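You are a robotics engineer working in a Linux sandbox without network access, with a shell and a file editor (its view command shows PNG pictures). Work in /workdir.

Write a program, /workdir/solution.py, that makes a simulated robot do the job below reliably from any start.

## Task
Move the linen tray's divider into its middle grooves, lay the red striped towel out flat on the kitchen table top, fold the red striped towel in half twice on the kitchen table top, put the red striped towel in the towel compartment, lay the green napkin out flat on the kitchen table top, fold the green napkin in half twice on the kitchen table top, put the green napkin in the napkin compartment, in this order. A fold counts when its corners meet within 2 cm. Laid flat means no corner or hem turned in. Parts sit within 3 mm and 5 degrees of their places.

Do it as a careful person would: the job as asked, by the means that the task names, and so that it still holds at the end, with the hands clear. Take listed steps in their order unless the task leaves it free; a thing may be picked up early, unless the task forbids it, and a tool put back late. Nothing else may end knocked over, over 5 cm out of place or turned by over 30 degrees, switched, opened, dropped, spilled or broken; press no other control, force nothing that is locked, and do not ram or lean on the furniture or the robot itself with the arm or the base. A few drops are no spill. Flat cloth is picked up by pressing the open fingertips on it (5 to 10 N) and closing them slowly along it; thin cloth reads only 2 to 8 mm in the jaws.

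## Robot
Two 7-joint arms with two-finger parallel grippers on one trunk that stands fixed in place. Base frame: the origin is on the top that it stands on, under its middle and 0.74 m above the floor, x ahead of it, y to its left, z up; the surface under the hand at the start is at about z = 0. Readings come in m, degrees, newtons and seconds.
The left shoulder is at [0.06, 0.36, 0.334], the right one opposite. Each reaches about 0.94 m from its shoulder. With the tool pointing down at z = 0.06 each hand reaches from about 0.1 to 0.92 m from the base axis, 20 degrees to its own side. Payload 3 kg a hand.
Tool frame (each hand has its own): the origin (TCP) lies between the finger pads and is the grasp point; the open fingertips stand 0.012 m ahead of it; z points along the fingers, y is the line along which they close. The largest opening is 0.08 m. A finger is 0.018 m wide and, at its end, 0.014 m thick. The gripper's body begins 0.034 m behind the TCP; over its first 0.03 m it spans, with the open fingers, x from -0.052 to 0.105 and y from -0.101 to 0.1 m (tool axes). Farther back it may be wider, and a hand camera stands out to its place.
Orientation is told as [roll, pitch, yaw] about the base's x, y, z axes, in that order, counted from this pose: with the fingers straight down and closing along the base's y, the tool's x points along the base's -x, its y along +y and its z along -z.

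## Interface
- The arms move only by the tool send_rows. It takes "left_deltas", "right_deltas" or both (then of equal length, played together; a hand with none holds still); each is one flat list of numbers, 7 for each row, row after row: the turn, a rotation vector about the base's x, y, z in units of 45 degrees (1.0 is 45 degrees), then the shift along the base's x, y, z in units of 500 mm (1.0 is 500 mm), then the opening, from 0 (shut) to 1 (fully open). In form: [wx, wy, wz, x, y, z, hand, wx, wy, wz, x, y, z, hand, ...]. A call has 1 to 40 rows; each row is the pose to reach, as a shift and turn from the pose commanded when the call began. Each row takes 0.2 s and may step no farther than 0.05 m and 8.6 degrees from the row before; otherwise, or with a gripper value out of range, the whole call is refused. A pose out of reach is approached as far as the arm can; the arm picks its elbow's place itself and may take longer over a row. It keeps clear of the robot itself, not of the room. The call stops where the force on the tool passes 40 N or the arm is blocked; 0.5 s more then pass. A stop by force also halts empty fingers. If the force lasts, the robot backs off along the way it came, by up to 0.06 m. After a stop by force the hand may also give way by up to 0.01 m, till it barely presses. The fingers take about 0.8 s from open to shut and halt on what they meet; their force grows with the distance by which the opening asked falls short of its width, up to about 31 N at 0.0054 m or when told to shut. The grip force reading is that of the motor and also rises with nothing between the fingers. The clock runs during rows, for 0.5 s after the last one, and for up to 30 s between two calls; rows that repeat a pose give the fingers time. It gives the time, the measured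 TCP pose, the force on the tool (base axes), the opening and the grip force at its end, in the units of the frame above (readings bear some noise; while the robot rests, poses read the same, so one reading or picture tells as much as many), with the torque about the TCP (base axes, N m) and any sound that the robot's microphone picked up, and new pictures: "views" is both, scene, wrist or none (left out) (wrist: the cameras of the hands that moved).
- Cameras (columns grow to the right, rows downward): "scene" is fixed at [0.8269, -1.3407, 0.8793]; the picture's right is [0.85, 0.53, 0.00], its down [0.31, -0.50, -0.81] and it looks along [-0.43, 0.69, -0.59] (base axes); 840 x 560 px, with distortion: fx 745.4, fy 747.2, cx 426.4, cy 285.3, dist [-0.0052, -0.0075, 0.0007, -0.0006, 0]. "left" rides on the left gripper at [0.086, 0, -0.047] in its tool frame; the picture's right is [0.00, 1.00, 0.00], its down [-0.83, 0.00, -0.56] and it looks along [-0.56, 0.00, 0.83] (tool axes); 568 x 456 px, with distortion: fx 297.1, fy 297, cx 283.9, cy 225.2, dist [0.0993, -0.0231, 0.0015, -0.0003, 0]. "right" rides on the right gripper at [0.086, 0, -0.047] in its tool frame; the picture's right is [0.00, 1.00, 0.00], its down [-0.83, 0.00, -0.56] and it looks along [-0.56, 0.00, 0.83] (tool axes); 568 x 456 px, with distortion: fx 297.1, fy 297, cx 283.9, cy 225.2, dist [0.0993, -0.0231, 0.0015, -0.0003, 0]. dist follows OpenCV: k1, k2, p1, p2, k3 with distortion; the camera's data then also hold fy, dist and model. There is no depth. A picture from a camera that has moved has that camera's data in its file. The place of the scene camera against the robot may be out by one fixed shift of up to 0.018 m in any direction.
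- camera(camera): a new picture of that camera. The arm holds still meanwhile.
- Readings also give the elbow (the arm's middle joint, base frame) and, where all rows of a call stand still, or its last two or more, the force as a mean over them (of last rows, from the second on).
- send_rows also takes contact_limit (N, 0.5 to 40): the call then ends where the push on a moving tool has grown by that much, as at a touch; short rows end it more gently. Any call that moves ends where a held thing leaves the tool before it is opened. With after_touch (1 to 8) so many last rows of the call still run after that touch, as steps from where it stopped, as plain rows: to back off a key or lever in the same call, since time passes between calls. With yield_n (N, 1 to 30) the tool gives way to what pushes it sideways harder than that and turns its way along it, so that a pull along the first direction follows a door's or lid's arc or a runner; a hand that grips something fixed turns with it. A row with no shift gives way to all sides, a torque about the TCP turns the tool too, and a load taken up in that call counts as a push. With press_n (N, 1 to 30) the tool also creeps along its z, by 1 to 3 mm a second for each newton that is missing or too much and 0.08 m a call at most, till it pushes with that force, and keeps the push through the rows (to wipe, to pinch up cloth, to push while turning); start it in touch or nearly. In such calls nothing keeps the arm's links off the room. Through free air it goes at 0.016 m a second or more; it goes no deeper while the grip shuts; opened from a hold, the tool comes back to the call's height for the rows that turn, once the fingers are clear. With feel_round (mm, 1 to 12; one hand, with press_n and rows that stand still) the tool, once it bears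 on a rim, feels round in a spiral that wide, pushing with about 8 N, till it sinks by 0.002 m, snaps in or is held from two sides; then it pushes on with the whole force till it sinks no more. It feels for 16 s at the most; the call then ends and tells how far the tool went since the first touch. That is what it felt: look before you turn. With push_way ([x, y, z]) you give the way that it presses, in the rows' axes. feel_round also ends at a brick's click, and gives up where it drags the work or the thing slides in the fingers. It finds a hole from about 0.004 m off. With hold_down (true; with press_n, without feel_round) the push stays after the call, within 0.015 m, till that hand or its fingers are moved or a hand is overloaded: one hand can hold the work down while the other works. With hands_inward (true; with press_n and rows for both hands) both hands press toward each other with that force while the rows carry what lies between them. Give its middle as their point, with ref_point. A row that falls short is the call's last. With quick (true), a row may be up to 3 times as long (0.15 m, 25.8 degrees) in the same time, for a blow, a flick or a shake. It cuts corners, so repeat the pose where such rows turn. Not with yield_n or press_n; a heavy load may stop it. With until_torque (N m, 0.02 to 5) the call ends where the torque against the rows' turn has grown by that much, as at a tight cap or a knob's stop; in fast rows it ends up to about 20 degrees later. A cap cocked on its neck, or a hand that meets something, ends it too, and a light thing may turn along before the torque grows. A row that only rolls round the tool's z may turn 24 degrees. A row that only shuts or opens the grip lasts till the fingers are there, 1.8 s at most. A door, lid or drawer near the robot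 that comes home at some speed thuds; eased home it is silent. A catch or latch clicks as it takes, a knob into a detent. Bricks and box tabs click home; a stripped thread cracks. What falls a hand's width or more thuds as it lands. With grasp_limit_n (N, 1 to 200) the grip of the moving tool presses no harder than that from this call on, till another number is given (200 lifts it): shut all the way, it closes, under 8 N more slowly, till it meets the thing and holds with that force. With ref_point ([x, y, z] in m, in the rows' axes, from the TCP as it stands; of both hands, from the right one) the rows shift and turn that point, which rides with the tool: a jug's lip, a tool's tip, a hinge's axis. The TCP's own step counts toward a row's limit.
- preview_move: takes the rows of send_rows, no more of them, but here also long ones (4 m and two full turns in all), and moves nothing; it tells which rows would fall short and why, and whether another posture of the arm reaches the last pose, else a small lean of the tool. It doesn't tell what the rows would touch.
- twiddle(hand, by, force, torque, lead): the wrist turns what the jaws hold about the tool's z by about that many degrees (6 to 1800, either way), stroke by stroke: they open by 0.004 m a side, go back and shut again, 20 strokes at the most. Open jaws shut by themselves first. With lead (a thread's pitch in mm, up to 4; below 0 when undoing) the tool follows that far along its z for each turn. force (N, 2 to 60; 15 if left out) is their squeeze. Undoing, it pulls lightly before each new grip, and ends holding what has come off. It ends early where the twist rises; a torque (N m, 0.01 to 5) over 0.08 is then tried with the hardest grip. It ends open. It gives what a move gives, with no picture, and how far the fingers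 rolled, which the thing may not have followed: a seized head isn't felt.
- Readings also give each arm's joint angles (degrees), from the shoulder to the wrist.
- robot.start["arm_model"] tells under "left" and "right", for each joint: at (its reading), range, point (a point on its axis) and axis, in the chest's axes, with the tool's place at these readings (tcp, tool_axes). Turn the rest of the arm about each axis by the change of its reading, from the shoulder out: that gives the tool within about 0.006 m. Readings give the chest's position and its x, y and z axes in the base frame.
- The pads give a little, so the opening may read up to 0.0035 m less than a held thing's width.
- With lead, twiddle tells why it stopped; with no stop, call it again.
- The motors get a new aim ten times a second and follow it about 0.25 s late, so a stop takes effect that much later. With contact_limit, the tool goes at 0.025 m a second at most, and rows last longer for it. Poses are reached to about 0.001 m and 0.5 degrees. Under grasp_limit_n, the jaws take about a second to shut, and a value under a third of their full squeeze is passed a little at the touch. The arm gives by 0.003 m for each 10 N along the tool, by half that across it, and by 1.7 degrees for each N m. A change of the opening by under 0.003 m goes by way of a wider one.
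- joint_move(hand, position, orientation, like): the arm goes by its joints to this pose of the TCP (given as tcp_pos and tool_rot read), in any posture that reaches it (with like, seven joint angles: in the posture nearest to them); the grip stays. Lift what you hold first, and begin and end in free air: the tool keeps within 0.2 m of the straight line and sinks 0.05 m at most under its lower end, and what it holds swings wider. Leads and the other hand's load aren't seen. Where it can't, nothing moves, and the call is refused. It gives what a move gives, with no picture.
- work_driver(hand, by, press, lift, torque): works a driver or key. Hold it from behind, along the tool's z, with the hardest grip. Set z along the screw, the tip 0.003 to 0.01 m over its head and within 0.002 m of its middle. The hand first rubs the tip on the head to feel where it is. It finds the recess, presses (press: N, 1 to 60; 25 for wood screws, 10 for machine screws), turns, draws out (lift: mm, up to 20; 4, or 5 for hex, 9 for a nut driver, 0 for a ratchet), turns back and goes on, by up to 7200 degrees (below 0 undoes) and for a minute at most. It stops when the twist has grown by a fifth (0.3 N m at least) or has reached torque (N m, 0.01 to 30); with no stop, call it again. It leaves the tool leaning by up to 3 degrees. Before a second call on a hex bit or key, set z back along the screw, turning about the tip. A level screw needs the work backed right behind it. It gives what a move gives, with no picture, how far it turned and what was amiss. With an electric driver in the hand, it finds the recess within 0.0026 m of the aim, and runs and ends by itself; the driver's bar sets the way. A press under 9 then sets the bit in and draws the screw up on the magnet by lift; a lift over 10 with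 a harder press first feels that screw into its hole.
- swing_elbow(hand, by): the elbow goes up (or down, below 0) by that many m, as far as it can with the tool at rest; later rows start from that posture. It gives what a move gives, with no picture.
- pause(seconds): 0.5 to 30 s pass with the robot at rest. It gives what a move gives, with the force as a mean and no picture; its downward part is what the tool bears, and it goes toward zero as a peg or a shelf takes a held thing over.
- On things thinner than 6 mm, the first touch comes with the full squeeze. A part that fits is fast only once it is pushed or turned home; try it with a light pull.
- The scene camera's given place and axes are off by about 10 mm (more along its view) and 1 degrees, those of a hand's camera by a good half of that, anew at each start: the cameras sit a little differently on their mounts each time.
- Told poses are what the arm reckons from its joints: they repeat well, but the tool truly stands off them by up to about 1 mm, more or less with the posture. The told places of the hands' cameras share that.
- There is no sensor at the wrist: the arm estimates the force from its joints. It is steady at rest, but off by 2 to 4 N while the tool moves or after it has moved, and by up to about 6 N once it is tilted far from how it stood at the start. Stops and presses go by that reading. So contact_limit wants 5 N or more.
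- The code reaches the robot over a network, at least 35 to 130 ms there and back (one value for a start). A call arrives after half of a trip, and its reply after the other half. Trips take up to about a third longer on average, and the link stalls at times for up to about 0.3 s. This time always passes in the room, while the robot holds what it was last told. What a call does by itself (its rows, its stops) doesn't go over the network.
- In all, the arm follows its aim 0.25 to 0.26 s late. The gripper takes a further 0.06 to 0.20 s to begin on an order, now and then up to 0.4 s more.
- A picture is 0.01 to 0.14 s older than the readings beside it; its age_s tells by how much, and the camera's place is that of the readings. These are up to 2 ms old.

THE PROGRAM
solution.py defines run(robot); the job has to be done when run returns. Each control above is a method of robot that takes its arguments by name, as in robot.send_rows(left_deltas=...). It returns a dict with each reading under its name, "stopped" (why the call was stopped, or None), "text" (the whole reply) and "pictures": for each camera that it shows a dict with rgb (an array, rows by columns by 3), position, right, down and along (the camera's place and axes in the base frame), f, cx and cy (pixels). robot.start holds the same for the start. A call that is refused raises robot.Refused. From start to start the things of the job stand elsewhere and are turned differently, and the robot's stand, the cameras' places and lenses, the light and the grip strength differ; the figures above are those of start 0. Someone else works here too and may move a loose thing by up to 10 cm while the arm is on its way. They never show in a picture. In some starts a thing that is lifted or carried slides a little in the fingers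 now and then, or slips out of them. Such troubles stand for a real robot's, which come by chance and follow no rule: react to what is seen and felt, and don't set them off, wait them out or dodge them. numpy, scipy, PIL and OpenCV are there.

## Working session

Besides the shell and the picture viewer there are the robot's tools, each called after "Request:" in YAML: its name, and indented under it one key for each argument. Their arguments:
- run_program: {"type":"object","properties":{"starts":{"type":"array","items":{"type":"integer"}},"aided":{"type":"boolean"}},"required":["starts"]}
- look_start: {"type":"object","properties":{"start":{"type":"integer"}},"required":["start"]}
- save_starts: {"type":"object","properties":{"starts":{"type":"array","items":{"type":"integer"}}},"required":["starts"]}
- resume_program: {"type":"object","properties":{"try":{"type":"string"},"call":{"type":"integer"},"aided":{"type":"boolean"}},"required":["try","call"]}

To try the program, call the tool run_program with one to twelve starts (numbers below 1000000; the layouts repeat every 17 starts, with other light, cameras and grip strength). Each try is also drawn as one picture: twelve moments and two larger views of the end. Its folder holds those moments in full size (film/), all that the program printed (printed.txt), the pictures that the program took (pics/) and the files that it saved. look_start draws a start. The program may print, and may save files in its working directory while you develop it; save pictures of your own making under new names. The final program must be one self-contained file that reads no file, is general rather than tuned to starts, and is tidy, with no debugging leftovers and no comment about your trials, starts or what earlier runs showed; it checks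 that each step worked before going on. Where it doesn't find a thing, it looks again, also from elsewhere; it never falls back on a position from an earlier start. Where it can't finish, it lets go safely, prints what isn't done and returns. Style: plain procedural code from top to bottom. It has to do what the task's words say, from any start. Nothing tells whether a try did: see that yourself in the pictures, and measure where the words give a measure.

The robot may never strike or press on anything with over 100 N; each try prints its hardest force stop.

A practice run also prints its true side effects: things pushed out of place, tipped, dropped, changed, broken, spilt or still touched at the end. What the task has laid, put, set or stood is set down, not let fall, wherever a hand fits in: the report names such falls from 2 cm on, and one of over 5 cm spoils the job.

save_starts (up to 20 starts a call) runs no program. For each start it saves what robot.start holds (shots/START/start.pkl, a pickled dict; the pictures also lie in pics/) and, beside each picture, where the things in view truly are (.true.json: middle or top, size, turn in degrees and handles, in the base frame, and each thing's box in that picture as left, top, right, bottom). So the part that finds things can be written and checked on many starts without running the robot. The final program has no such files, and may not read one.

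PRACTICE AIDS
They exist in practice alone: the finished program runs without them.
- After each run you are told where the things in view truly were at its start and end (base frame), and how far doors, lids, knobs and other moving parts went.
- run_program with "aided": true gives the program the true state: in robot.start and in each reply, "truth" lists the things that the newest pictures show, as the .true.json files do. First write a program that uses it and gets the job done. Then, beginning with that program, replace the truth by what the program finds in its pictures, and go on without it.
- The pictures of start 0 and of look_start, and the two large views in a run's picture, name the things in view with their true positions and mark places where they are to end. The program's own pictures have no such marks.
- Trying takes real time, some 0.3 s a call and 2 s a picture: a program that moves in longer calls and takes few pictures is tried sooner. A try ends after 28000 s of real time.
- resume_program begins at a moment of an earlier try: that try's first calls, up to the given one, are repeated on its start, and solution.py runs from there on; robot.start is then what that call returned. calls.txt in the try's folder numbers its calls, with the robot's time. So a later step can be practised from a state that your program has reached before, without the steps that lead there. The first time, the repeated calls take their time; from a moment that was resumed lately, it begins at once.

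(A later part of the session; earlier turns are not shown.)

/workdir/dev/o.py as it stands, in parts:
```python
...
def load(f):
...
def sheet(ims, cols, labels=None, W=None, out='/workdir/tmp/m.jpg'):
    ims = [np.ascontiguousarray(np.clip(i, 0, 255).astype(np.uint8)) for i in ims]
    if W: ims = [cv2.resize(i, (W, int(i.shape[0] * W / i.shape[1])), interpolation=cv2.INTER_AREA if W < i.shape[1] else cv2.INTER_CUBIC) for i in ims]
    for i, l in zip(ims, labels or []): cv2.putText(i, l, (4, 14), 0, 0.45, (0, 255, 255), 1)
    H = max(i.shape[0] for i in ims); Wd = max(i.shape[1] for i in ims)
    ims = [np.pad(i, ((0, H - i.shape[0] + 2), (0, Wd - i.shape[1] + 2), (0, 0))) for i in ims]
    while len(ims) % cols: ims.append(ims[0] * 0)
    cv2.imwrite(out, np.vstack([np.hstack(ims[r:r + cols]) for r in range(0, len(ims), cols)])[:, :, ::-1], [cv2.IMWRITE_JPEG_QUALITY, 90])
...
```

View /workdir/tmp/m.jpg

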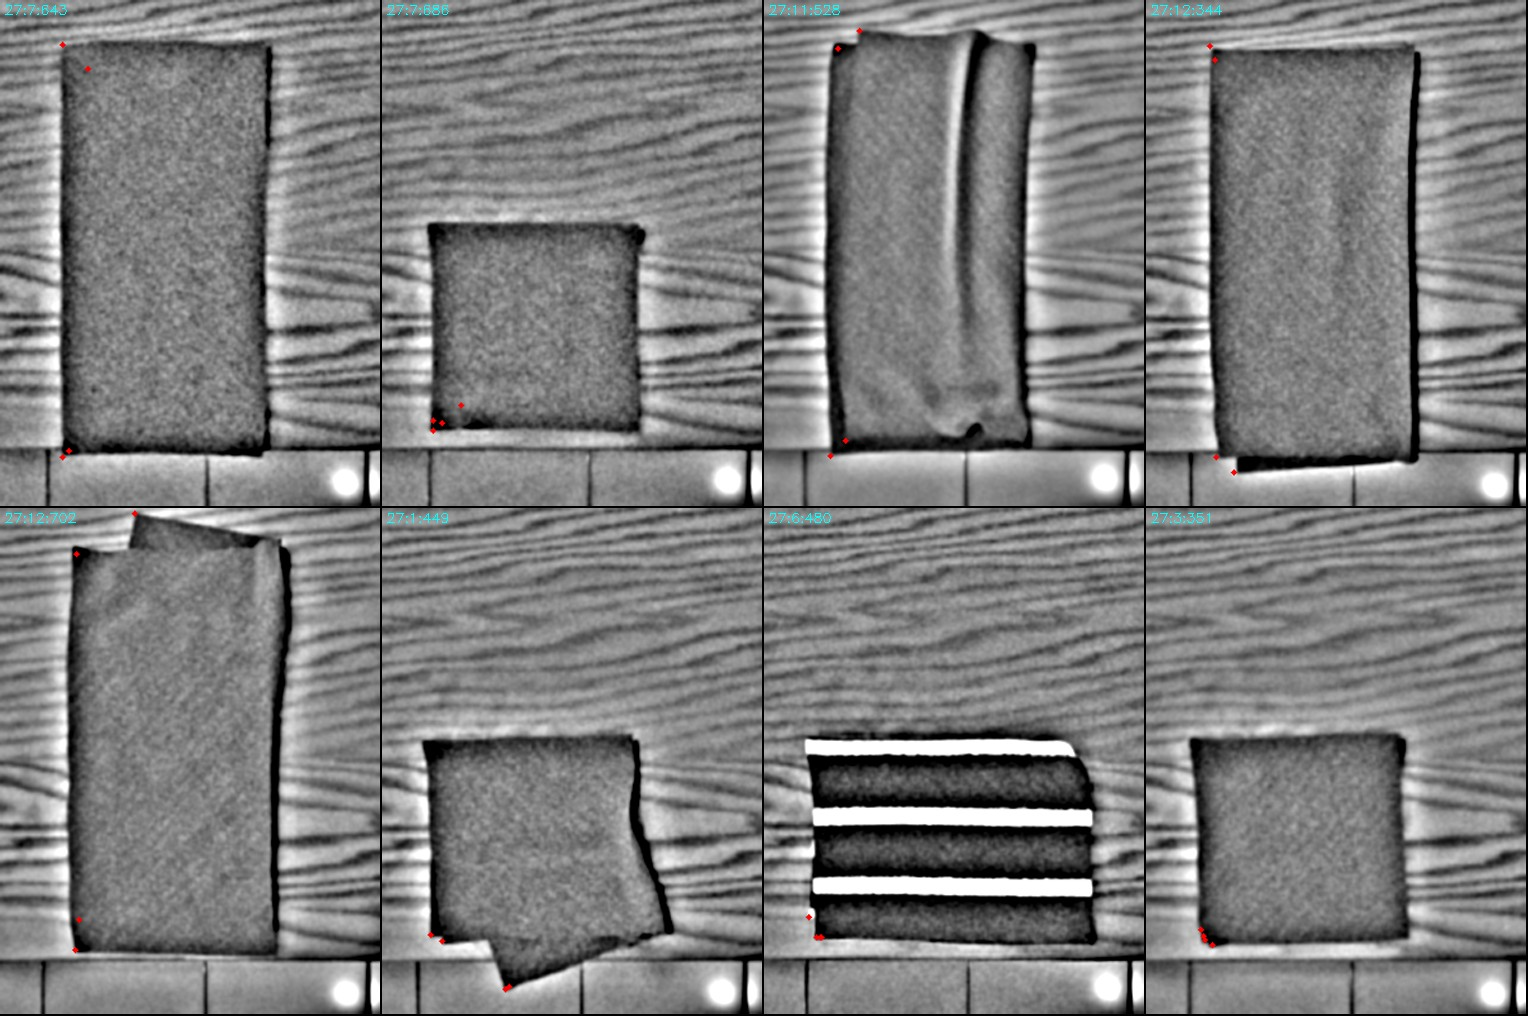

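```bash
cd /workdir/dev; ls ../runs/027_start{11,12,3}/*hung* | sed 's/.*start//' | tr '\n' ' '; cat > z5.py <<'E'
import sys,glob
from o import *
ims=[];labs=[]
for a in sys.argv[1:]:
    run,k,h,n=a.split(':'); f=sorted(glob.glob(f'/workdir/runs/{int(run):03d}_start{k}/s*_{h}_hung.pkl'))[int(n)]
    d=load(f); im=d['pic']['rgb'][60:400,114:454].astype(float); g=im.sum(-1,keepdims=True)
    ims.append(np.clip(im*(200/np.percentile(im[...,1],97)),0,255)); labs.append(a)
sheet(ims,4,labs,380)
E
python z5.py 27:11:right:0 27:11:left:0 27:12:right:0 27:12:left:0 27:12:right:1 27:12:left:1 27:3:right:0 27:3:left:0
```

```text
11/s049_right_hung.pkl 11/s050_left_hung.pkl 12/s035_right_hung.pkl 12/s036_left_hung.pkl 12/s067_right_hung.pkl 12/s068_left_hung.pkl 3/s032_right_hung.pkl 3/s033_left_hung.pkl 3/s040_right_hung.pkl 3/s041_left_hung.pkl 
```

View /workdir/tmp/m.jpg

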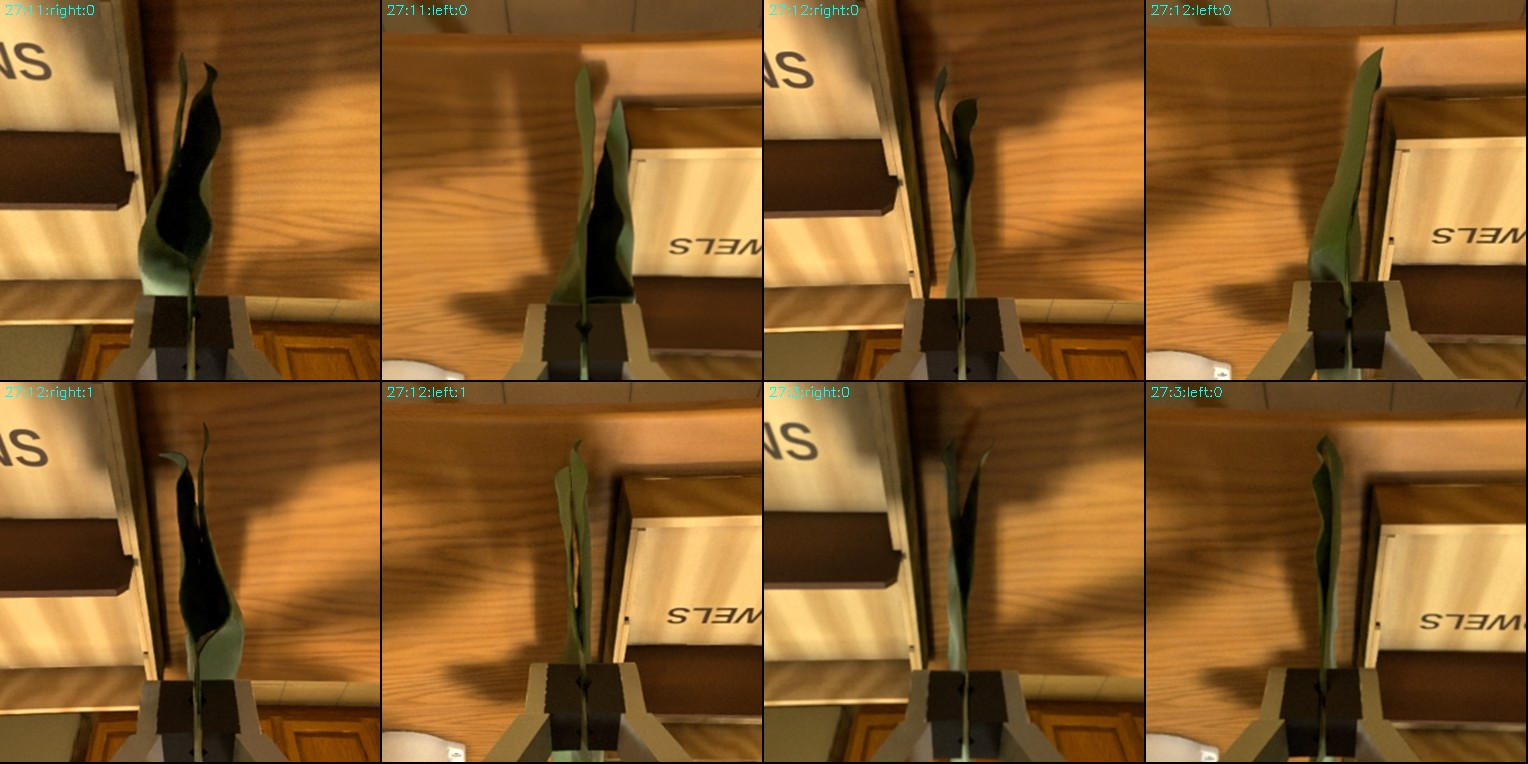

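```bash
cd /workdir/dev; cat > z6.py <<'E'
import sys,glob
from o import *
ims=[];labs=[]
for a in sys.argv[2:]:
    run,k,tag,n=a.split(':'); f=sorted(glob.glob(f'/workdir/runs/{int(run):03d}_start{k}/s*_{tag}.pkl'))[int(n)]
    d=load(f); im=d['pic']['rgb'].astype(float)
    ims.append(np.clip(255*(im/np.percentile(im[...,1],98))**0.7,0,255)); labs.append(a)
sheet(ims,3,labs,int(sys.argv[1]))
E
python z6.py 480 27:10:carry:1 27:10:put:1 27:16:put:0 27:3:put:0 27:16:tray:-1 27:3:tray:-1; ls ../runs/027_start10/film | head -20
```

```text
00_0s.png
01_24s.png
02_63s.png
03_97s.png
04_123s.png
05_182s.png
06_230s.png
07_321s.png
08_401s.png
09_507s.png
10_698s.png
11_746s.png
```

View /workdir/tmp/m.jpg

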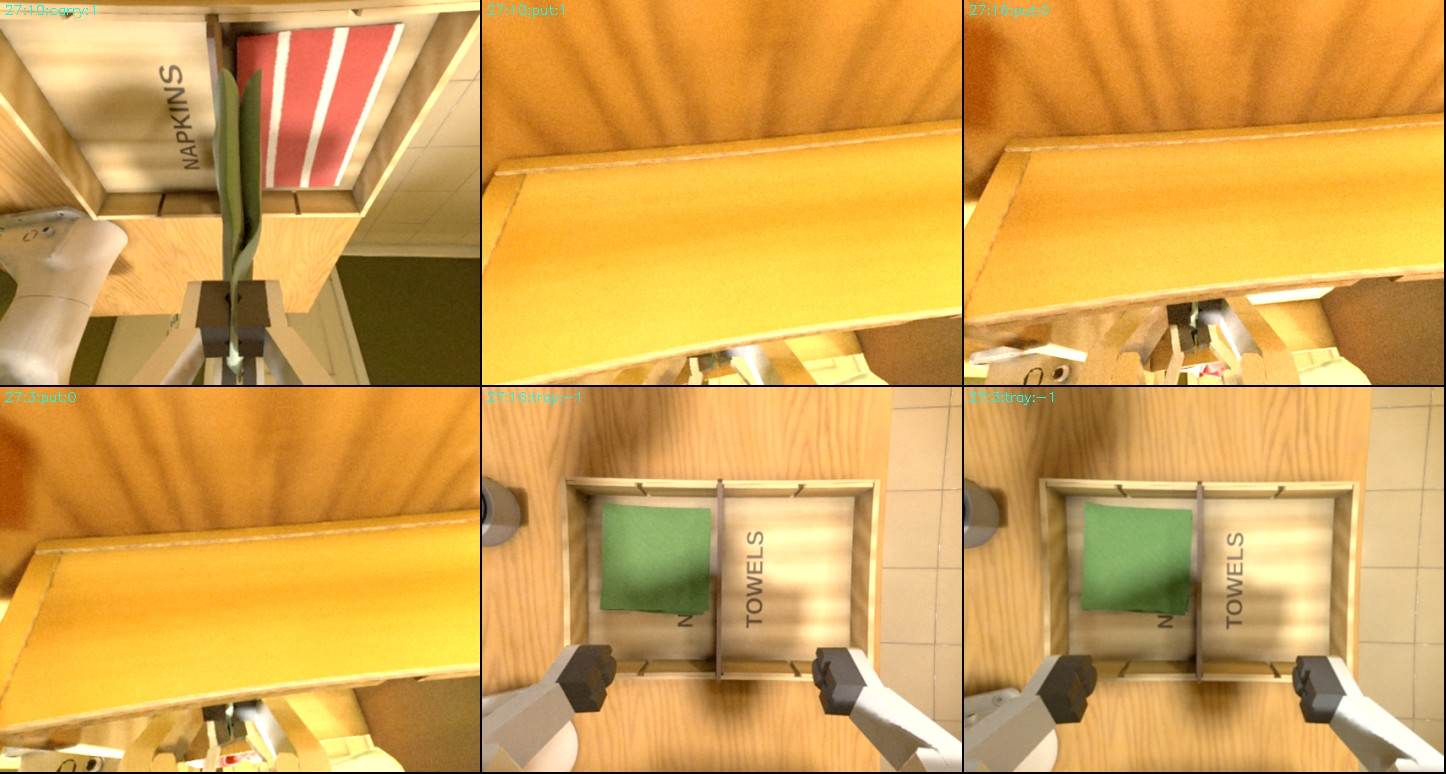

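```bash
cd /workdir; wc -l src/*; cat src/f_fold.py
```

```text
  270 src/a_motion.py
  282 src/b_vision.py
  135 src/c_room.py
  338 src/d_hands.py
  436 src/e_spread.py
  313 src/f_fold.py
   54 src/z_dev.py
 1828 total


# ---------------------------------------------------------------- folding and putting away

JAMMED = 0.009  # from this reading on, cloth stands crosswise in the jaws
BITES = (0.022, 0.028, 0.034)  # how far from its crease a folded cloth is taken, try by try


def rectangular(shape, size, shortfall, slack, overhang):
    """Whether the outline is a rectangle of a size, square to the table, with no corner or edge astray by more than the slack."""
    fit = rectangle_of(shape)
    quad = fit['quad']
    sides = np.linalg.norm(quad - np.roll(quad, 1, 0), axis=1).reshape(2, 2) - size
    skew = abs(gap(quad[0], quad[2]) - gap(quad[1], quad[3]))
    return (not shape['cut'] and max(*fit['missing'], fit['stray'], sides.max() / 0.75, -sides.min(), 0.7 * skew) < slack
            and sides.mean(0).min() > -shortfall and over_table(quad, -overhang).all())


def folds_shown(shape, cloth):
    """0 for a cloth that lies flat, 1 or 2 for one that is neatly folded so often, else None."""
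    fit = rectangle_of(shape); log('RECT', fit['quad'], fit['missing'], fit['stray'], fit['length'], fit['depth'], shape['area'], truth(cloth))
    forms = ((1, 1), 0.009, 0.011, 0.004), ((0.5, 1), 0.012, 0.0125, 0.02), ((0.5, 0.5), 0.015, 0.013, 0.03)
    return next((folds for folds, (share, *limits) in enumerate(forms) if rectangular(shape, np.multiply(SIZE[cloth], share), *limits)), None)


def spots_abreast(right, left, opening):
    """The pinches at two places, closing across the line between them; None if they are out of reach."""
    ways = abreast((right + left) / 2, wrap(heading(left - right)), gap(right, left), PINCH_Z)
    ways = {hand: (*w[:3], opening) for hand, w in ways.items()}
    return ways if all(can_press(hand, *w[:3], -6) and over_table(w[0], 0.003) for hand, w in ways.items()) else None


def crease_spots(shape, cloth, folds):
    """The pinches at both ends of the next crease: the first one runs along x, the second along y."""
    quad = np.roll(rectangle_of(shape)['quad'], 1 - folds, 0)
    right, left = (quad[0] + quad[1]) / 2, (quad[2] + quad[3]) / 2
    along, insets = unit(left - right), (0.018, 0.008) if folds else (0.015, 0.015)
    shift = -(0.0045 if folds and cloth == 'towel' else 0.002) * across(along)
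    return spots_abreast(right + shift + insets[0] * along, left + shift - insets[1] * along, PINCH)


def smooth_corners(cloth, shape):
    """Stroke the corners outward, press them flat and draw out any pleat: a fold would tuck a curled corner under."""
    quad = rectangle_of(shape)['quad']
    for corners in (quad[[1, 2]], quad[[0, 3]]):
        strokes, pulls, slack = {}, {}, SIZE[cloth][0] - gap(*corners)
        for hand, corner in zip(('right', 'left'), corners):
            inward, yaw = at(np.sign(shape['middle'] - corner), 0), -90 * SIDE[hand]
            tip = shape['outline'][np.argmin(np.linalg.norm(shape['outline'] - corner, axis=1))]
            pleated = gap(tip, corner) > 0.0105
            p = at(tip, PINCH_Z) + 0.002 * inward if pleated else at(corner, PINCH_Z) + 0.008 * inward
            leans = [least_lean(hand, p, yaw) + leaning(bearing(hand, p), -degrees) for degrees in range(0, 25, 3)]
            lean = next((lean for lean in leans if can_press(hand, p, yaw, lean, 4)), leans[0])
            strokes[hand] = [way(p + back * inward + height * UP, yaw, 0.004, lean) for back, height in ((0.035, 0.05), (0.035, 0.009), (0, 0.005))]
            pulls[hand] = at(pleated * (corner - tip) + (slack > 0.007) * slack / 2 * unit(corner - corners.mean(0)), 0)
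        move(**{hand: stroke[:1] for hand, stroke in strokes.items()})
        move(step=0.015, **{hand: stroke[1:] for hand, stroke in strokes.items()})
        shares = np.r_[np.zeros(6), np.linspace(0, 1, 5), 1] if np.any(list(pulls.values())) else np.zeros(7)
        play({hand: [(tcp(hand) + share * pulls[hand], *here(hand)[1:]) for share in shares] for hand in HANDS}, press_n=6, push_way=[0, 0, -1])
        log('  pressed', pulls, st('left'), st('right'), truth(D['cloth'])[0])
        lift_off(HANDS, 0.045)


def several_layers(hand):
    """Whether the jaws read clearly more than they did on the single layer of the first fold."""
    return holding(hand) and jaws(hand) > S['one layer']


def run_out_ridge(end, yaw, z):
    """The right hand closes loosely on the ridge that the left one holds up, runs along it to its end and shuts."""
    lean, along = leaning(yaw, 18), unit(tcp('left')[:2] - end[:2])
    start = tcp('left')[:2] - 0.105 * along
    go('right', way(at(end, z + 0.025), lean=lean), way(at(start, z + 0.025), lean=lean), way(at(start, z + 0.004), lean=lean), step=0.025)
    go('right', way(at(start, z), lean=lean))
    picture('right', 'ridge')
    go('right', way(at(start - 0.0075 * along, z), opening=0.008, lean=lean), way(at(start - 0.009 * along, z), lean=lean), step=0.001)
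    log('ZIP', jaws('right'), truth(D['cloth'])[0])
    for _ in range(4):  # the loosely held ridge may be taken for a thing that leaves the jaws, which ends the rows
        if not play(plan({'right': [way(at(end, z), lean=lean)]}, 0.008, 0)):
            break
    grip(['right'], 0)
    squeeze_fully('right')
    picture('right', 'two'); log('TWO', jaws('right'), jaws('left'), truth(D['cloth'])[0])


def take_both_layers(spots):
    """Take a folded cloth by its middle line. At the open edge a pinch would only get the upper layer.

    So the left hand pinches both layers up at the folded edge, and the right one follows that ridge.
    """
    p, yaw, _, opening = spots['left']
    press_shut({'left': way(p, yaw, opening, leaning(yaw, 16))}, 10)
    z = tcp('left')[2] + 0.002
    for height in (0.013, 0.008, 0.008):
        go('left', way(tcp('left') + height * UP, lean=S['aim']['left'][1]), step=0.005)
        if not holding('left'):
            break
        run_out_ridge(*spots['right'][:2], z)
        if several_layers('right') and jaws('right') < JAMMED:
            return
        grip(['right'], PINCH)
    raise Trouble('the fingers did not get both layers')


def check_hold(cloth):
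    if not all(holding(hand) for hand in HANDS):
        raise Trouble(f'the {cloth} is not in both hands')


def leave_crease():
    """Open both hands a little and take them away, the left one first."""
    play({hand: [here(hand, 0.02)] * 2 for hand in HANDS})
    move(step=0.015, **{hand: [way(tcp(hand) + 0.035 * UP, lean=S['aim'][hand][1])] for hand in HANDS})
    part_hands()


def part_hands():
    go('left', way(tcp('left') + [0.01, 0.08, 0.1], lean=S['aim']['left'][1]))


def fold(cloth, shape, folds):
    """Lift the cloth by both ends of its middle line, so that its halves fall together, and draw it down on the table again.

    The first fold is drawn leftward, grazing the table at first; the second in over the table's front edge.
    """
    spots = crease_spots(shape, cloth, folds)
    approach(cloth, shape, spots)
    if folds:
        take_both_layers(spots)
    else:
        press_shut(spots)
        regrip()
        S['one layer'] = min(jaws('right'), jaws('left') + 0.0003) + (0.001 if cloth == 'towel' else 0.0004)
    check_hold(cloth)
    middle, direction, span = held_line()
    half, front, rim = SIZE[cloth][folds] / 2, S['table']['front'], S['tray']['middle'][1] + TRAY_WIDTH / 2
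    if folds:
        y, out = rim + 0.138 + span / 2, front + 0.038
        lifted = [((max(middle[0], front - 0.15), y - 0.01), half + 0.03), ((out, y - 0.015), half + 0.03)]
        laid = [((out, y - 0.015), half - 0.055), ((front - 0.05, y), 0.07), ((front - 0.09, y), 0.045), ((front - 0.155, y), 0.03)]
    else:
        x, end = front - 0.161, rim + 0.114 + half
        lifted = [((x, middle[1] - 0.05), half - 0.02), ((x, middle[1] - 0.1), half + 0.03), ((x, rim + 0.033), half + 0.025)]
        laid = [((x, rim + 0.046), half + 0.004), ((x, rim + 0.112), half - 0.012), ((x, rim + 0.152), half - 0.035), ((x, end - 0.035), 0.04), ((x, end), 0.02)]
    S['last seen'][cloth] = [bench()]
    together(abreast(middle, direction, span, 0.05), *[abreast(p, 90 * folds, span, z) for p, z in lifted], step=0.025, ease=3)
    rest(0.5)
    picture('right', 'hung'); picture('left', 'hung'); log('FOLD hung', st('left'), st('right'), truth(cloth)[0])
    check_hold(cloth)
    together(*[abreast(p, 90 * folds, span, z) for p, z in laid], step=0.02)
    picture('left', 'laid'); log('FOLD laid', st('left'), st('right'), truth(cloth)[0])
    leave_crease()


def carry_spots(shape, bite):
    """The pinches at both ends of the second crease, with the near fingers beside the cloth and the far ones a bite in."""
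    quad, opening = rectangle_of(shape)['quad'], bite + 0.008
    along = unit(quad[3] - quad[0])
    right, left = quad[[0, 3]] - (bite - opening / 2) * across(along)
    return spots_abreast(right + 0.021 * along, left - 0.013 * along, opening)


def take_crease(cloth, shape):
    """Plough the crease up with the near fingers against the far ones, which hold all the layers in place."""
    tries = [spots for spots in (carry_spots(shape, bite) for bite in BITES) if spots]
    inward, hands = -across(unit(tries[0]['left'][0] - tries[0]['right'][0])), HANDS
    approach(cloth, shape, tries[0])
    for spots in tries:
        move(step=0.02, **{hand: [above(spots[hand], 0.022)] for hand in hands})
        press_shut({hand: spots[hand] for hand in hands}, 8, 5, at((spots['left'][3] / 2 - 0.001) * inward, 0))
        picture('right', 'plow'); log('PLOW', jaws('left'), jaws('right'), truth(cloth)[0])
        hands = [hand for hand, held in (('left', holding('left')), ('right', several_layers('right'))) if not held]
        if not hands:
            return inward
        grip(hands, 0.02)
        lift_off(hands, 0.025)
    raise Trouble('a pinch missed')


def put_away(cloth, shape):
    """Take the folded cloth by its crease and draw it into its compartment over that one's far side."""
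    find_tray()
    station(left=view_of('left', bench(), 0.3))
    tray, far = S['tray'], S['half'][cloth] > 0
    inward = take_crease(cloth, shape)
    middle, direction, span = held_line()
    length = SIZE[cloth][1] / 2
    side, top, end = (TRAY_LENGTH / 2, TRAY_RIM, (-0.165, 0.054)) if far else (0.0, DIVIDER_TOP, (-0.156, 0.046))
    sideways = 0.0 if far else TRAY_WIDTH / 2 - TRAY_WALL - 0.026 - span / 2
    path = [(0.02, length + 0.11), (0.02, length + top - 0.035), (-0.06, length + top - 0.055), (end[0] + 0.04, top + 0.015), end,
            (end[0] + 0.006, end[1] + 0.03)]
    path = [abreast(in_tray(tray, side + along, sideways, 0.0)[:2], heading(tray['along']) + 90, span, z) for along, z in path]
    S['last seen'][cloth] = [tray['middle']]
    together(abreast(middle + 0.01 * inward, direction, span, 0.05), abreast(middle + 0.06 * inward, 90, span, length + 0.11), path[0], step=0.028, ease=3)
    rest(0.5)
    picture('left', 'carry'); log('CARRY', st('left'), st('right'), truth(cloth)[0])
    check_hold(cloth)
    together(*path[1:-1], step=0.018)
    picture('left', 'put'); log('PUT', st('left'), st('right'), truth(cloth)[0])
    play({hand: [here(hand, 0.018)] * 2 for hand in HANDS})
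    together(path[-1], path[2], step=0.025)
    part_hands()


def stowed(cloth):
    """Whether the cloth lies neatly folded in its compartment."""
    pic = find_tray()
    middle = in_tray(S['tray'], S['half'][cloth] * 0.103, 0.0, 0.0)
    shape = see_cloth(pic, cloth, box_round(middle, 0.15), TRAY_FLOOR + 0.005)
    log('STOWED', truth(cloth), shape and rectangle_of(shape))
    if shape is None or dev_spoil():
        return False
    offsets = (shape['outline'] - middle[:2]) @ np.array([S['tray']['along'], across(S['tray']['along'])]).T
    return rectangular(shape, np.array(SIZE[cloth]) / 2, 0.025, 0.025, 0) and (np.abs(offsets) < (0.112, 0.14)).all()


def spread(cloth, shape):
    """The next step toward laying the cloth flat."""
    slides = slide_spots(shape, cloth) if not S['slid'] else None
    S['slid'] = bool(slides)
    if slides:
        return slide_back(cloth, shape, slides)
    hem = open_hem(shape, cloth) if S['passes'] < 6 and shape['area'] > (0.55 if S['passes'] else 0.36) * np.prod(SIZE[cloth]) else None
    S['passes'] = S['passes'] + 1 if hem else 0
    if hem:
        lay_by_hem(cloth, shape, *hem)
    else:
        unfurl(cloth, shape)


def do_cloth(cloth):
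    """Look at the cloth and do its next step, until it lies in its compartment. A spoilt step is done afresh."""
    S.update({'tried': [], 'laid outward': 0, 'passes': 0, 'slid': False})
    folded = strokes = snags = 0
    while S['now']['clock'] < S['give up'] and snags < 12:
        try:
            shape = find(cloth)
            folds = folds_shown(shape, cloth) if snags < 3 else None
            log('STATE', folds, folded, S['passes'], truth(cloth)[1])
            if folds == folded == 2 and carry_spots(shape, BITES[0]):
                print(f'Putting the {cloth} away.')
                put_away(cloth, shape)
                if stowed(cloth):
                    return
            elif snags < 3 and strokes < (1 if folds == 0 else 2) and rectangular(shape, SIZE[cloth], 0.014, 0.025, 0.006):
                print(f'Smoothing the {cloth}.')
                strokes += 1
                log('SMOOTH')
                smooth_corners(cloth, shape)
            elif folds in (0, 1) and folds <= folded and crease_spots(shape, cloth, folds):
                print(f'Folding the {cloth}: fold {folds + 1}.')
                folded, S['passes'] = folds + 1, 0
                fold(cloth, shape, folds)
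            else:
                print(f'Laying the {cloth} out.')
                folded = strokes = 0
                spread(cloth, shape)
            snags = 0
        except MISHAPS as trouble:
            print('That did not work:', trouble)
            log('TROUBLE', trouble, st('left'), st('right'), '' if isinstance(trouble, Trouble) else traceback.format_exc())
            snags += 1
            recover(cloth)
    raise Trouble(f'too many tries with the {cloth}')


def recover(cloth):
    """Leave both hands empty, with the cloth set down."""
    for _ in range(3):
        try:
            return set_down(cloth)
        except Trouble as trouble:
            print('Setting down again:', trouble)
            log('TROUBLE in set_down', trouble, st('left'), st('right'))
    grip(HANDS, PINCH)


# ---------------------------------------------------------------- the job

PATIENCE = 4500  # seconds


def what_is_amiss():
    """A last look at the tray."""
    divider = see_divider(find_tray(), S['tray'])
    amiss = ['the divider'] if divider is None or abs(divider) > 0.008 else []
    return amiss + [f'the {cloth}' for cloth in SIZE if not stowed(cloth)]


def run(robot):
    S.update({'robot': robot, 'now': {k: v for k, v in robot.start.items() if k != 'pictures'}, 'aim': {}, 'wood': {},
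              'last seen': {cloth: [] for cloth in SIZE}, 'give up': robot.start['clock'] + PATIENCE})
    for hand in HANDS:
        read_aim(hand, 0, WIDE)
    undone = ['the divider', 'the towel', 'the napkin']
    dev_start(robot)
    try:
        survey()
        set_divider()
        undone.remove('the divider')
        for cloth in dev_order(('towel', 'napkin')):
            do_cloth(cloth)
            undone.remove(f'the {cloth}')
        undone = what_is_amiss()
    except MISHAPS as trouble:
        print('Stopped:', trouble)
        log('STOPPED', traceback.format_exc())
    try:
        station()
    except MISHAPS as trouble:
        print('The hands could not be parked:', trouble)
    print('Not done: ' + ', '.join(undone) + '.' if undone else 'The divider is set and both cloths are folded and put away.')
    log('END', undone)
```

```bash
cd /workdir; cat src/a_motion.py src/z_dev.py
```

```text
"""Set the linen tray's divider, then lay out, fold twice and put away the towel and the napkin.

Lengths are in metres and angles in degrees, in the robot's base frame.
"""
from itertools import permutations

import cv2
import numpy as np
from scipy.optimize import least_squares
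from scipy.spatial.transform import Rotation

HANDS = ('left', 'right')
OTHER = {'left': 'right', 'right': 'left'}
SIDE = {'left': 1, 'right': -1}
SHOULDER = {'left': np.array([0.06, 0.36]), 'right': np.array([0.06, -0.36])}
SHOULDER_Z = 0.334
FINGERS_DOWN = np.diag([-1.0, 1.0, -1.0])
CAMERA_IN_TOOL = np.array([0.086, 0.0, -0.047])
CAMERA_SLANT = 34
BODY = np.array([(x, y, -0.034) for x in (-0.052, 0, 0.052) for y in np.linspace(-0.101, 0.101, 9)]
                + [(x, y, -0.034) for x in (0.08, 0.105) for y in (-0.035, 0, 0.035)])
WIDE = 0.08
UP = np.array([0.0, 0.0, 1.0])

S = {}  # the robot, its latest readings and what has been measured in the room


class Trouble(Exception):
    """A step did not work."""


MISHAPS = (Trouble, ValueError, LookupError, TypeError, cv2.error)  # the latter come of a picture that shows too little


# ---------------------------------------------------------------- geometry

def unit(v):
    return np.asarray(v, float) / max(np.linalg.norm(v), 1e-9)


def gap(a, b):
    return float(np.linalg.norm(np.asarray(a, float) - b))


def heading(v):
    return float(np.degrees(np.arctan2(v[1], v[0])))


def toward(degrees):
    return np.array([np.cos(np.radians(degrees)), np.sin(np.radians(degrees))])


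def across(v):
    return np.array([-v[1], v[0]])


def wrap(angle, period=360):
    return (angle + period / 2) % period - period / 2


def at(xy, z):
    return np.array([xy[0], xy[1], z], float)


def leaning(direction, degrees):
    """The lean that swings the fingers from straight down toward a direction."""
    return -across(toward(direction)) * np.radians(degrees)


def tool_axes(yaw, lean):
    turn = Rotation.from_rotvec([lean[0], lean[1], 0]) * Rotation.from_euler('z', yaw, degrees=True)
    return turn.as_matrix() @ FINGERS_DOWN


def bearing(hand, p):
    return heading(np.asarray(p[:2]) - SHOULDER[hand])


def radius(hand, p):
    return gap(p[:2], SHOULDER[hand])


def reaches(hand, p, lean):
    """Whether the wrist is neither too far from the shoulder nor too near."""
    fingers = tool_axes(0, lean)[:, 2]
    wrist = p - 0.21 * fingers
    s = fingers[:2] @ toward(bearing(hand, wrist))
    out, up = radius(hand, wrist) - 0.088 * np.sqrt(1 - s * s), wrist[2] - 0.088 * s - SHOULDER_Z
    return np.hypot(out, up) <= 0.685 and out >= np.interp(p[2], [0.02, 0.15, 0.3], [0.198, 0.255, 0.28])


def headroom(p, yaw, lean):
    """How far the gripper's body stays over the table, the tray's rim and the divider."""
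    body = p + BODY @ tool_axes(yaw, lean).T
    along = (body[:, :2] - S['tray']['middle']) @ S['tray']['along']
    under = np.where(over_tray(body, 0.006), np.where(np.abs(along) < 0.055, DIVIDER_TOP, TRAY_RIM), 0)
    return float(np.min(body[:, 2] - under))


def least_lean(hand, p, yaw):
    """The least lean with which the arm reaches a place and the gripper's body clears the tray."""
    leans = (leaning(bearing(hand, p), degrees) for degrees in sorted(range(-44, 86, 2), key=abs))
    lean = next((lean for lean in leans if reaches(hand, p, lean)), np.zeros(2))
    if p[2] > 0.08:
        return lean
    leans = (lean + leaning(-90 if p[1] > S['tray']['middle'][1] else 90, degrees) for degrees in range(0, 33, 2))
    return max(leans, key=lambda lean: min(headroom(p, yaw, lean), 0.005))


def easy_yaw(hand, p, yaw, period=360):
    """The equivalent yaw nearest to the middle of the wrist's range."""
    middle = bearing(hand, p) - 45 * SIDE[hand]
    return middle + wrap(yaw - middle, period)


# ---------------------------------------------------------------- motion

def call(control, **arguments):
    try:
        reply = getattr(S['robot'], control)(**arguments)
    except S['robot'].Refused as refusal:
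        raise Trouble(f'{control} was refused: {refusal}')
    S['now'].update({k: v for k, v in reply.items() if k != 'pictures'})
    dev_call(reply)
    return reply


def tcp(hand):
    return np.array(S['now'][hand + '_tcp_pos'], float)


def axes(hand):
    return Rotation.from_euler('xyz', S['now'][hand + '_tool_rot'], degrees=True).as_matrix() @ FINGERS_DOWN


def jaws(hand):
    return S['now'][hand + '_gripper_width']


def squeeze(hand):
    return S['now'][hand + '_grasp_force']


def holding(hand):
    return S['aim'][hand][2] == 0 and jaws(hand) > 0.0004


def read_aim(hand, near_yaw, opening):
    """Take the measured orientation as the commanded one."""
    lean = Rotation.align_vectors([axes(hand)[:, 2]], [-UP])[0]
    yaw = heading((lean.inv().as_matrix() @ axes(hand) @ FINGERS_DOWN)[:, 0])
    S['aim'][hand] = (near_yaw + wrap(yaw - near_yaw), lean.as_rotvec()[:2], opening)


def way(p=None, yaw=None, opening=None, lean=None):
    """A waypoint. What is left out stays as it is; with a new place, the lean is that needed to reach it."""
    return p, yaw, lean, opening


def viewpoint(camera, yaw, slant):
    """The waypoint that puts a hand's camera at a place, looking so far up from straight down."""
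    lean = leaning(yaw, slant - CAMERA_SLANT)
    return way(np.array(camera, float) - tool_axes(yaw, lean) @ CAMERA_IN_TOOL, yaw, WIDE, lean)


def here(hand, opening=None):
    yaw, lean, aimed = S['aim'][hand]
    return tcp(hand), yaw, lean, aimed if opening is None else opening


def between(a, b, share):
    return tuple(x + share * (y - x) for x, y in zip(a, b))


def turn_between(a, b):
    return np.degrees(Rotation.from_matrix(tool_axes(*a[1:3]) @ tool_axes(*b[1:3]).T).magnitude())


def plan(ways, step, ease):
    """Rows through the waypoints of one hand or both. With ease, they start and end gently over so many rows."""
    nodes = {}
    for hand, points in ways.items():
        nodes[hand] = [here(hand)]
        for p, yaw, lean, opening in points:
            if p is not None:
                p = np.array(p, float)
                lean = least_lean(hand, p, nodes[hand][-1][1] if yaw is None else yaw) if lean is None else np.array(lean, float)
            nodes[hand].append(tuple(old if new is None else new for old, new in zip(nodes[hand][-1], (p, yaw, lean, opening))))
    legs = []
    for k in range(len(points)):
        rows = 1e-3
        for path in nodes.values():
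            parts = [between(path[k], path[k + 1], share) for share in np.linspace(0, 1, 7)]
            turn = 6 * max(turn_between(a, b) for a, b in zip(parts, parts[1:]))
            rows = max(rows, gap(path[k][0], path[k + 1][0]) / step, turn / 8.0)
        legs.append(rows if ease else np.ceil(rows))
    ends = np.r_[0, np.cumsum(legs)]
    count = int(np.ceil(ends[-1] + ease))
    pace = np.minimum(np.minimum(np.arange(count), np.arange(count)[::-1]) + 0.5, max(ease, 0.5))
    places = np.interp(np.cumsum(pace) / pace.sum() * ends[-1], ends, np.arange(len(ends)))
    leg = np.minimum(places.astype(int), len(legs) - 1)
    return {hand: [between(path[k], path[k + 1], s - k) for k, s in zip(leg, places)] for hand, path in nodes.items()}


def deltas(hand, rows):
    flat = []
    for p, yaw, lean, opening in rows:
        turn = Rotation.from_matrix(tool_axes(yaw, lean) @ axes(hand).T).as_rotvec(degrees=True)
        flat += [*(turn / 45), *((p - tcp(hand)) / 0.5), np.clip(opening / WIDE, 0, 1)]
    return [float(x) for x in flat]


def play(rows, **options):
    """Send rows; returns why they ended early, or None."""
    for first in range(0, len(next(iter(rows.values()))), 40):
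        part = {hand: rows[hand][first:first + 40] for hand in rows}
        reply = call('send_rows', **{hand + '_deltas': deltas(hand, part[hand]) for hand in part}, **options)
        why = reply['stopped'] or ('out of reach' if 'out of reach' in reply['text'] else None)
        for hand in part:
            S['aim'][hand] = part[hand][-1][1:]
            if why:
                row = min(part[hand], key=lambda r: gap(r[0], tcp(hand)) + 0.1 * np.linalg.norm(tool_axes(*r[1:3]) - axes(hand)))
                read_aim(hand, row[1], row[3])
        if why:
            log('   !!', why[:110], [l for l in reply['text'].split('\n') if 'out of reach' in l], *[st(h) for h in rows])
            return why
    return None


def raise_elbow(hand, beyond):
    """Bring an elbow that has swung sideways by so many degrees back up, and a shoulder that has turned over back round."""
    q = S['now'][hand + '_joint angles']
    try:
        if abs(q[2]) > 90 and S['aim'][hand][2] > 0 and tcp(hand)[2] > 0.2:
            call('joint_move', hand=hand, position=tcp(hand).tolist(), orientation=list(S['now'][hand + '_tool_rot']),
                 like=[float(angle) for angle in (wrap(q[0] + q[2]), -q[1], 0, q[3], 0, q[5], q[6])])
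            log('UNFLIP', q, st(hand))
        elif abs(q[2]) >= beyond:
            call('swing_elbow', hand=hand, by=0.3)
            log('elbow', q, st(hand))
    except Trouble as trouble:
        log('ELBOW refused', trouble, q)


def move(step=0.045, ease=0, **ways):
    """Take one hand or both through their waypoints, given as left=[...] and right=[...]."""
    rows = plan(ways, step, ease)
    why = play(rows)
    if why and 'in row 1 ' in why and 'left the tool' not in why:  # a push that was left over from the last call
        rows = plan(ways, step, ease)
        why = play(rows)
    if why == 'out of reach':
        for hand in rows:
            raise_elbow(hand, 10)
        done = min(range(len(rows[hand])), key=lambda k: sum(gap(rows[h][k][0], tcp(h)) + 0.002 * turn_between(rows[h][k], here(h)) for h in rows))
        why = play(plan({h: rows[h][done:][::-3][::-1] for h in rows}, step, 0))
    if why and ('left the tool' in why or any(gap(rows[h][-1][0], tcp(h)) > 0.012 for h in rows)):
        raise Trouble(why)


def go(hand, *points, **options):
    move(**{hand: points}, **options)


def grip(hands, opening):
    return play({hand: [here(hand, opening)] for hand in hands})


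def rest(seconds):
    call('pause', seconds=seconds)


import time, pickle, traceback
D = {'t0': time.time(), 'n': 0, 'calls': 0, 'truth': None, 'lane': 0}
def log(*a):
    def plain(x):
        if isinstance(x, (np.ndarray, float, np.floating)): return np.round(x, 4).tolist()
        if isinstance(x, (list, tuple)): return [plain(y) for y in x]
        if isinstance(x, dict): return {k: plain(y) for k, y in x.items()}
        return x
    t = ' '.join(str(plain(x)) for x in a)
    if D.get('quiet'): return
    with open('log.txt', 'a') as f: f.write(f"[{time.time()-D['t0']:.0f}s {S['now']['clock']:.1f} c{D['calls']}] {t}\n")
def st(h):
    L = S['now']
    return f"{h[0].upper()} {np.round(L[h+'_tcp_pos'],3).tolist()} {[int(x) for x in L[h+'_tool_rot']]} F{[int(x) for x in L[h+'_contact_force']]} w{L[h+'_gripper_width']} g{L[h+'_grasp_force']:.0f} q{[int(x) for x in L[h+'_joint angles']]}"
def dev_call(reply):
    D['calls'] += 1
    if S['now']['clock'] > D['until'] + 25: raise SystemError('dev clock cap')
    if reply.get('truth'): D['truth'] = reply['truth']
def dev_save(pic, tag):
    D['n'] += 1
    png = cv2.imencode('.png', pic['rgb'][:, :, ::-1])[1]
    keep = {k: v for k, v in S.items() if k not in ('robot', 'now')}
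    pickle.dump({'pic': {**pic, 'rgb': None}, 'png': png, 'truth': D['truth'], 'S': keep, 'calls': D['calls'],
                 'now': {k: v for k, v in S['now'].items() if k not in ('arm_model', 'truth')}}, open(f"s{D['n']:03d}_{pic['hand']}_{tag}.pkl", 'wb'))
def truth(cloth):
    for t in D['truth'] or []:
        if cloth in t['name'] and 'own_corners' in t: return np.array(t['own_corners']), t['lies_open']
    return np.zeros((4, 3)), None
LAYOUTS = [0.3734, 0.3442, 0.3581, 0.4321, 0.4224, 0.4454, 0.4293, 0.3984, 0.3761, 0.4456, 0.3932, 0.3126, 0.3457, 0.4309, 0.3882, 0.3931, 0.3596]
LAYOUTZ = [0.3248, 0.306, 0.3199, 0.3388, 0.314, 0.3119, 0.3562, 0.2675, 0.283, 0.3378, 0.2905, 0.3486, 0.3541, 0.3414, 0.2712, 0.261, 0.2641]
D.update(cloth='towel', until=720, towel_first=(0, 6, 10), spoil=(6, 11))
def layout(robot):
    p = robot.start['right_tcp_pos']
    return int(np.argmin(np.hypot(np.array(LAYOUTS) - p[0], np.array(LAYOUTZ) - p[2])))
def dev_spoil():
    first = D['lane'] in D['spoil'] and not D.get('spoilt')
    D['spoilt'] = True
    return first
job = run
def run(robot):
    try: job(robot)
    except SystemError: pass
def dev_start(robot):
    D['lane'] = layout(robot); S['give up'] = D['until']
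    log('lane', D['lane'])
def dev_order(order):
    for cloth in order if D['lane'] in D['towel_first'] else order[::-1]:
        D['cloth'] = cloth; log('CLOTH', cloth)
        yield cloth
def dev_rect(x0, x1, y0, y1):
    q = np.array([(x0, y0), (x1, y0), (x1, y1), (x0, y1)])
    return {'outline': evenly(np.concatenate([a + np.linspace(0, 1, 200)[:, None] * (b - a) for a, b in zip(q, np.roll(q, -1, 0))]))}
```

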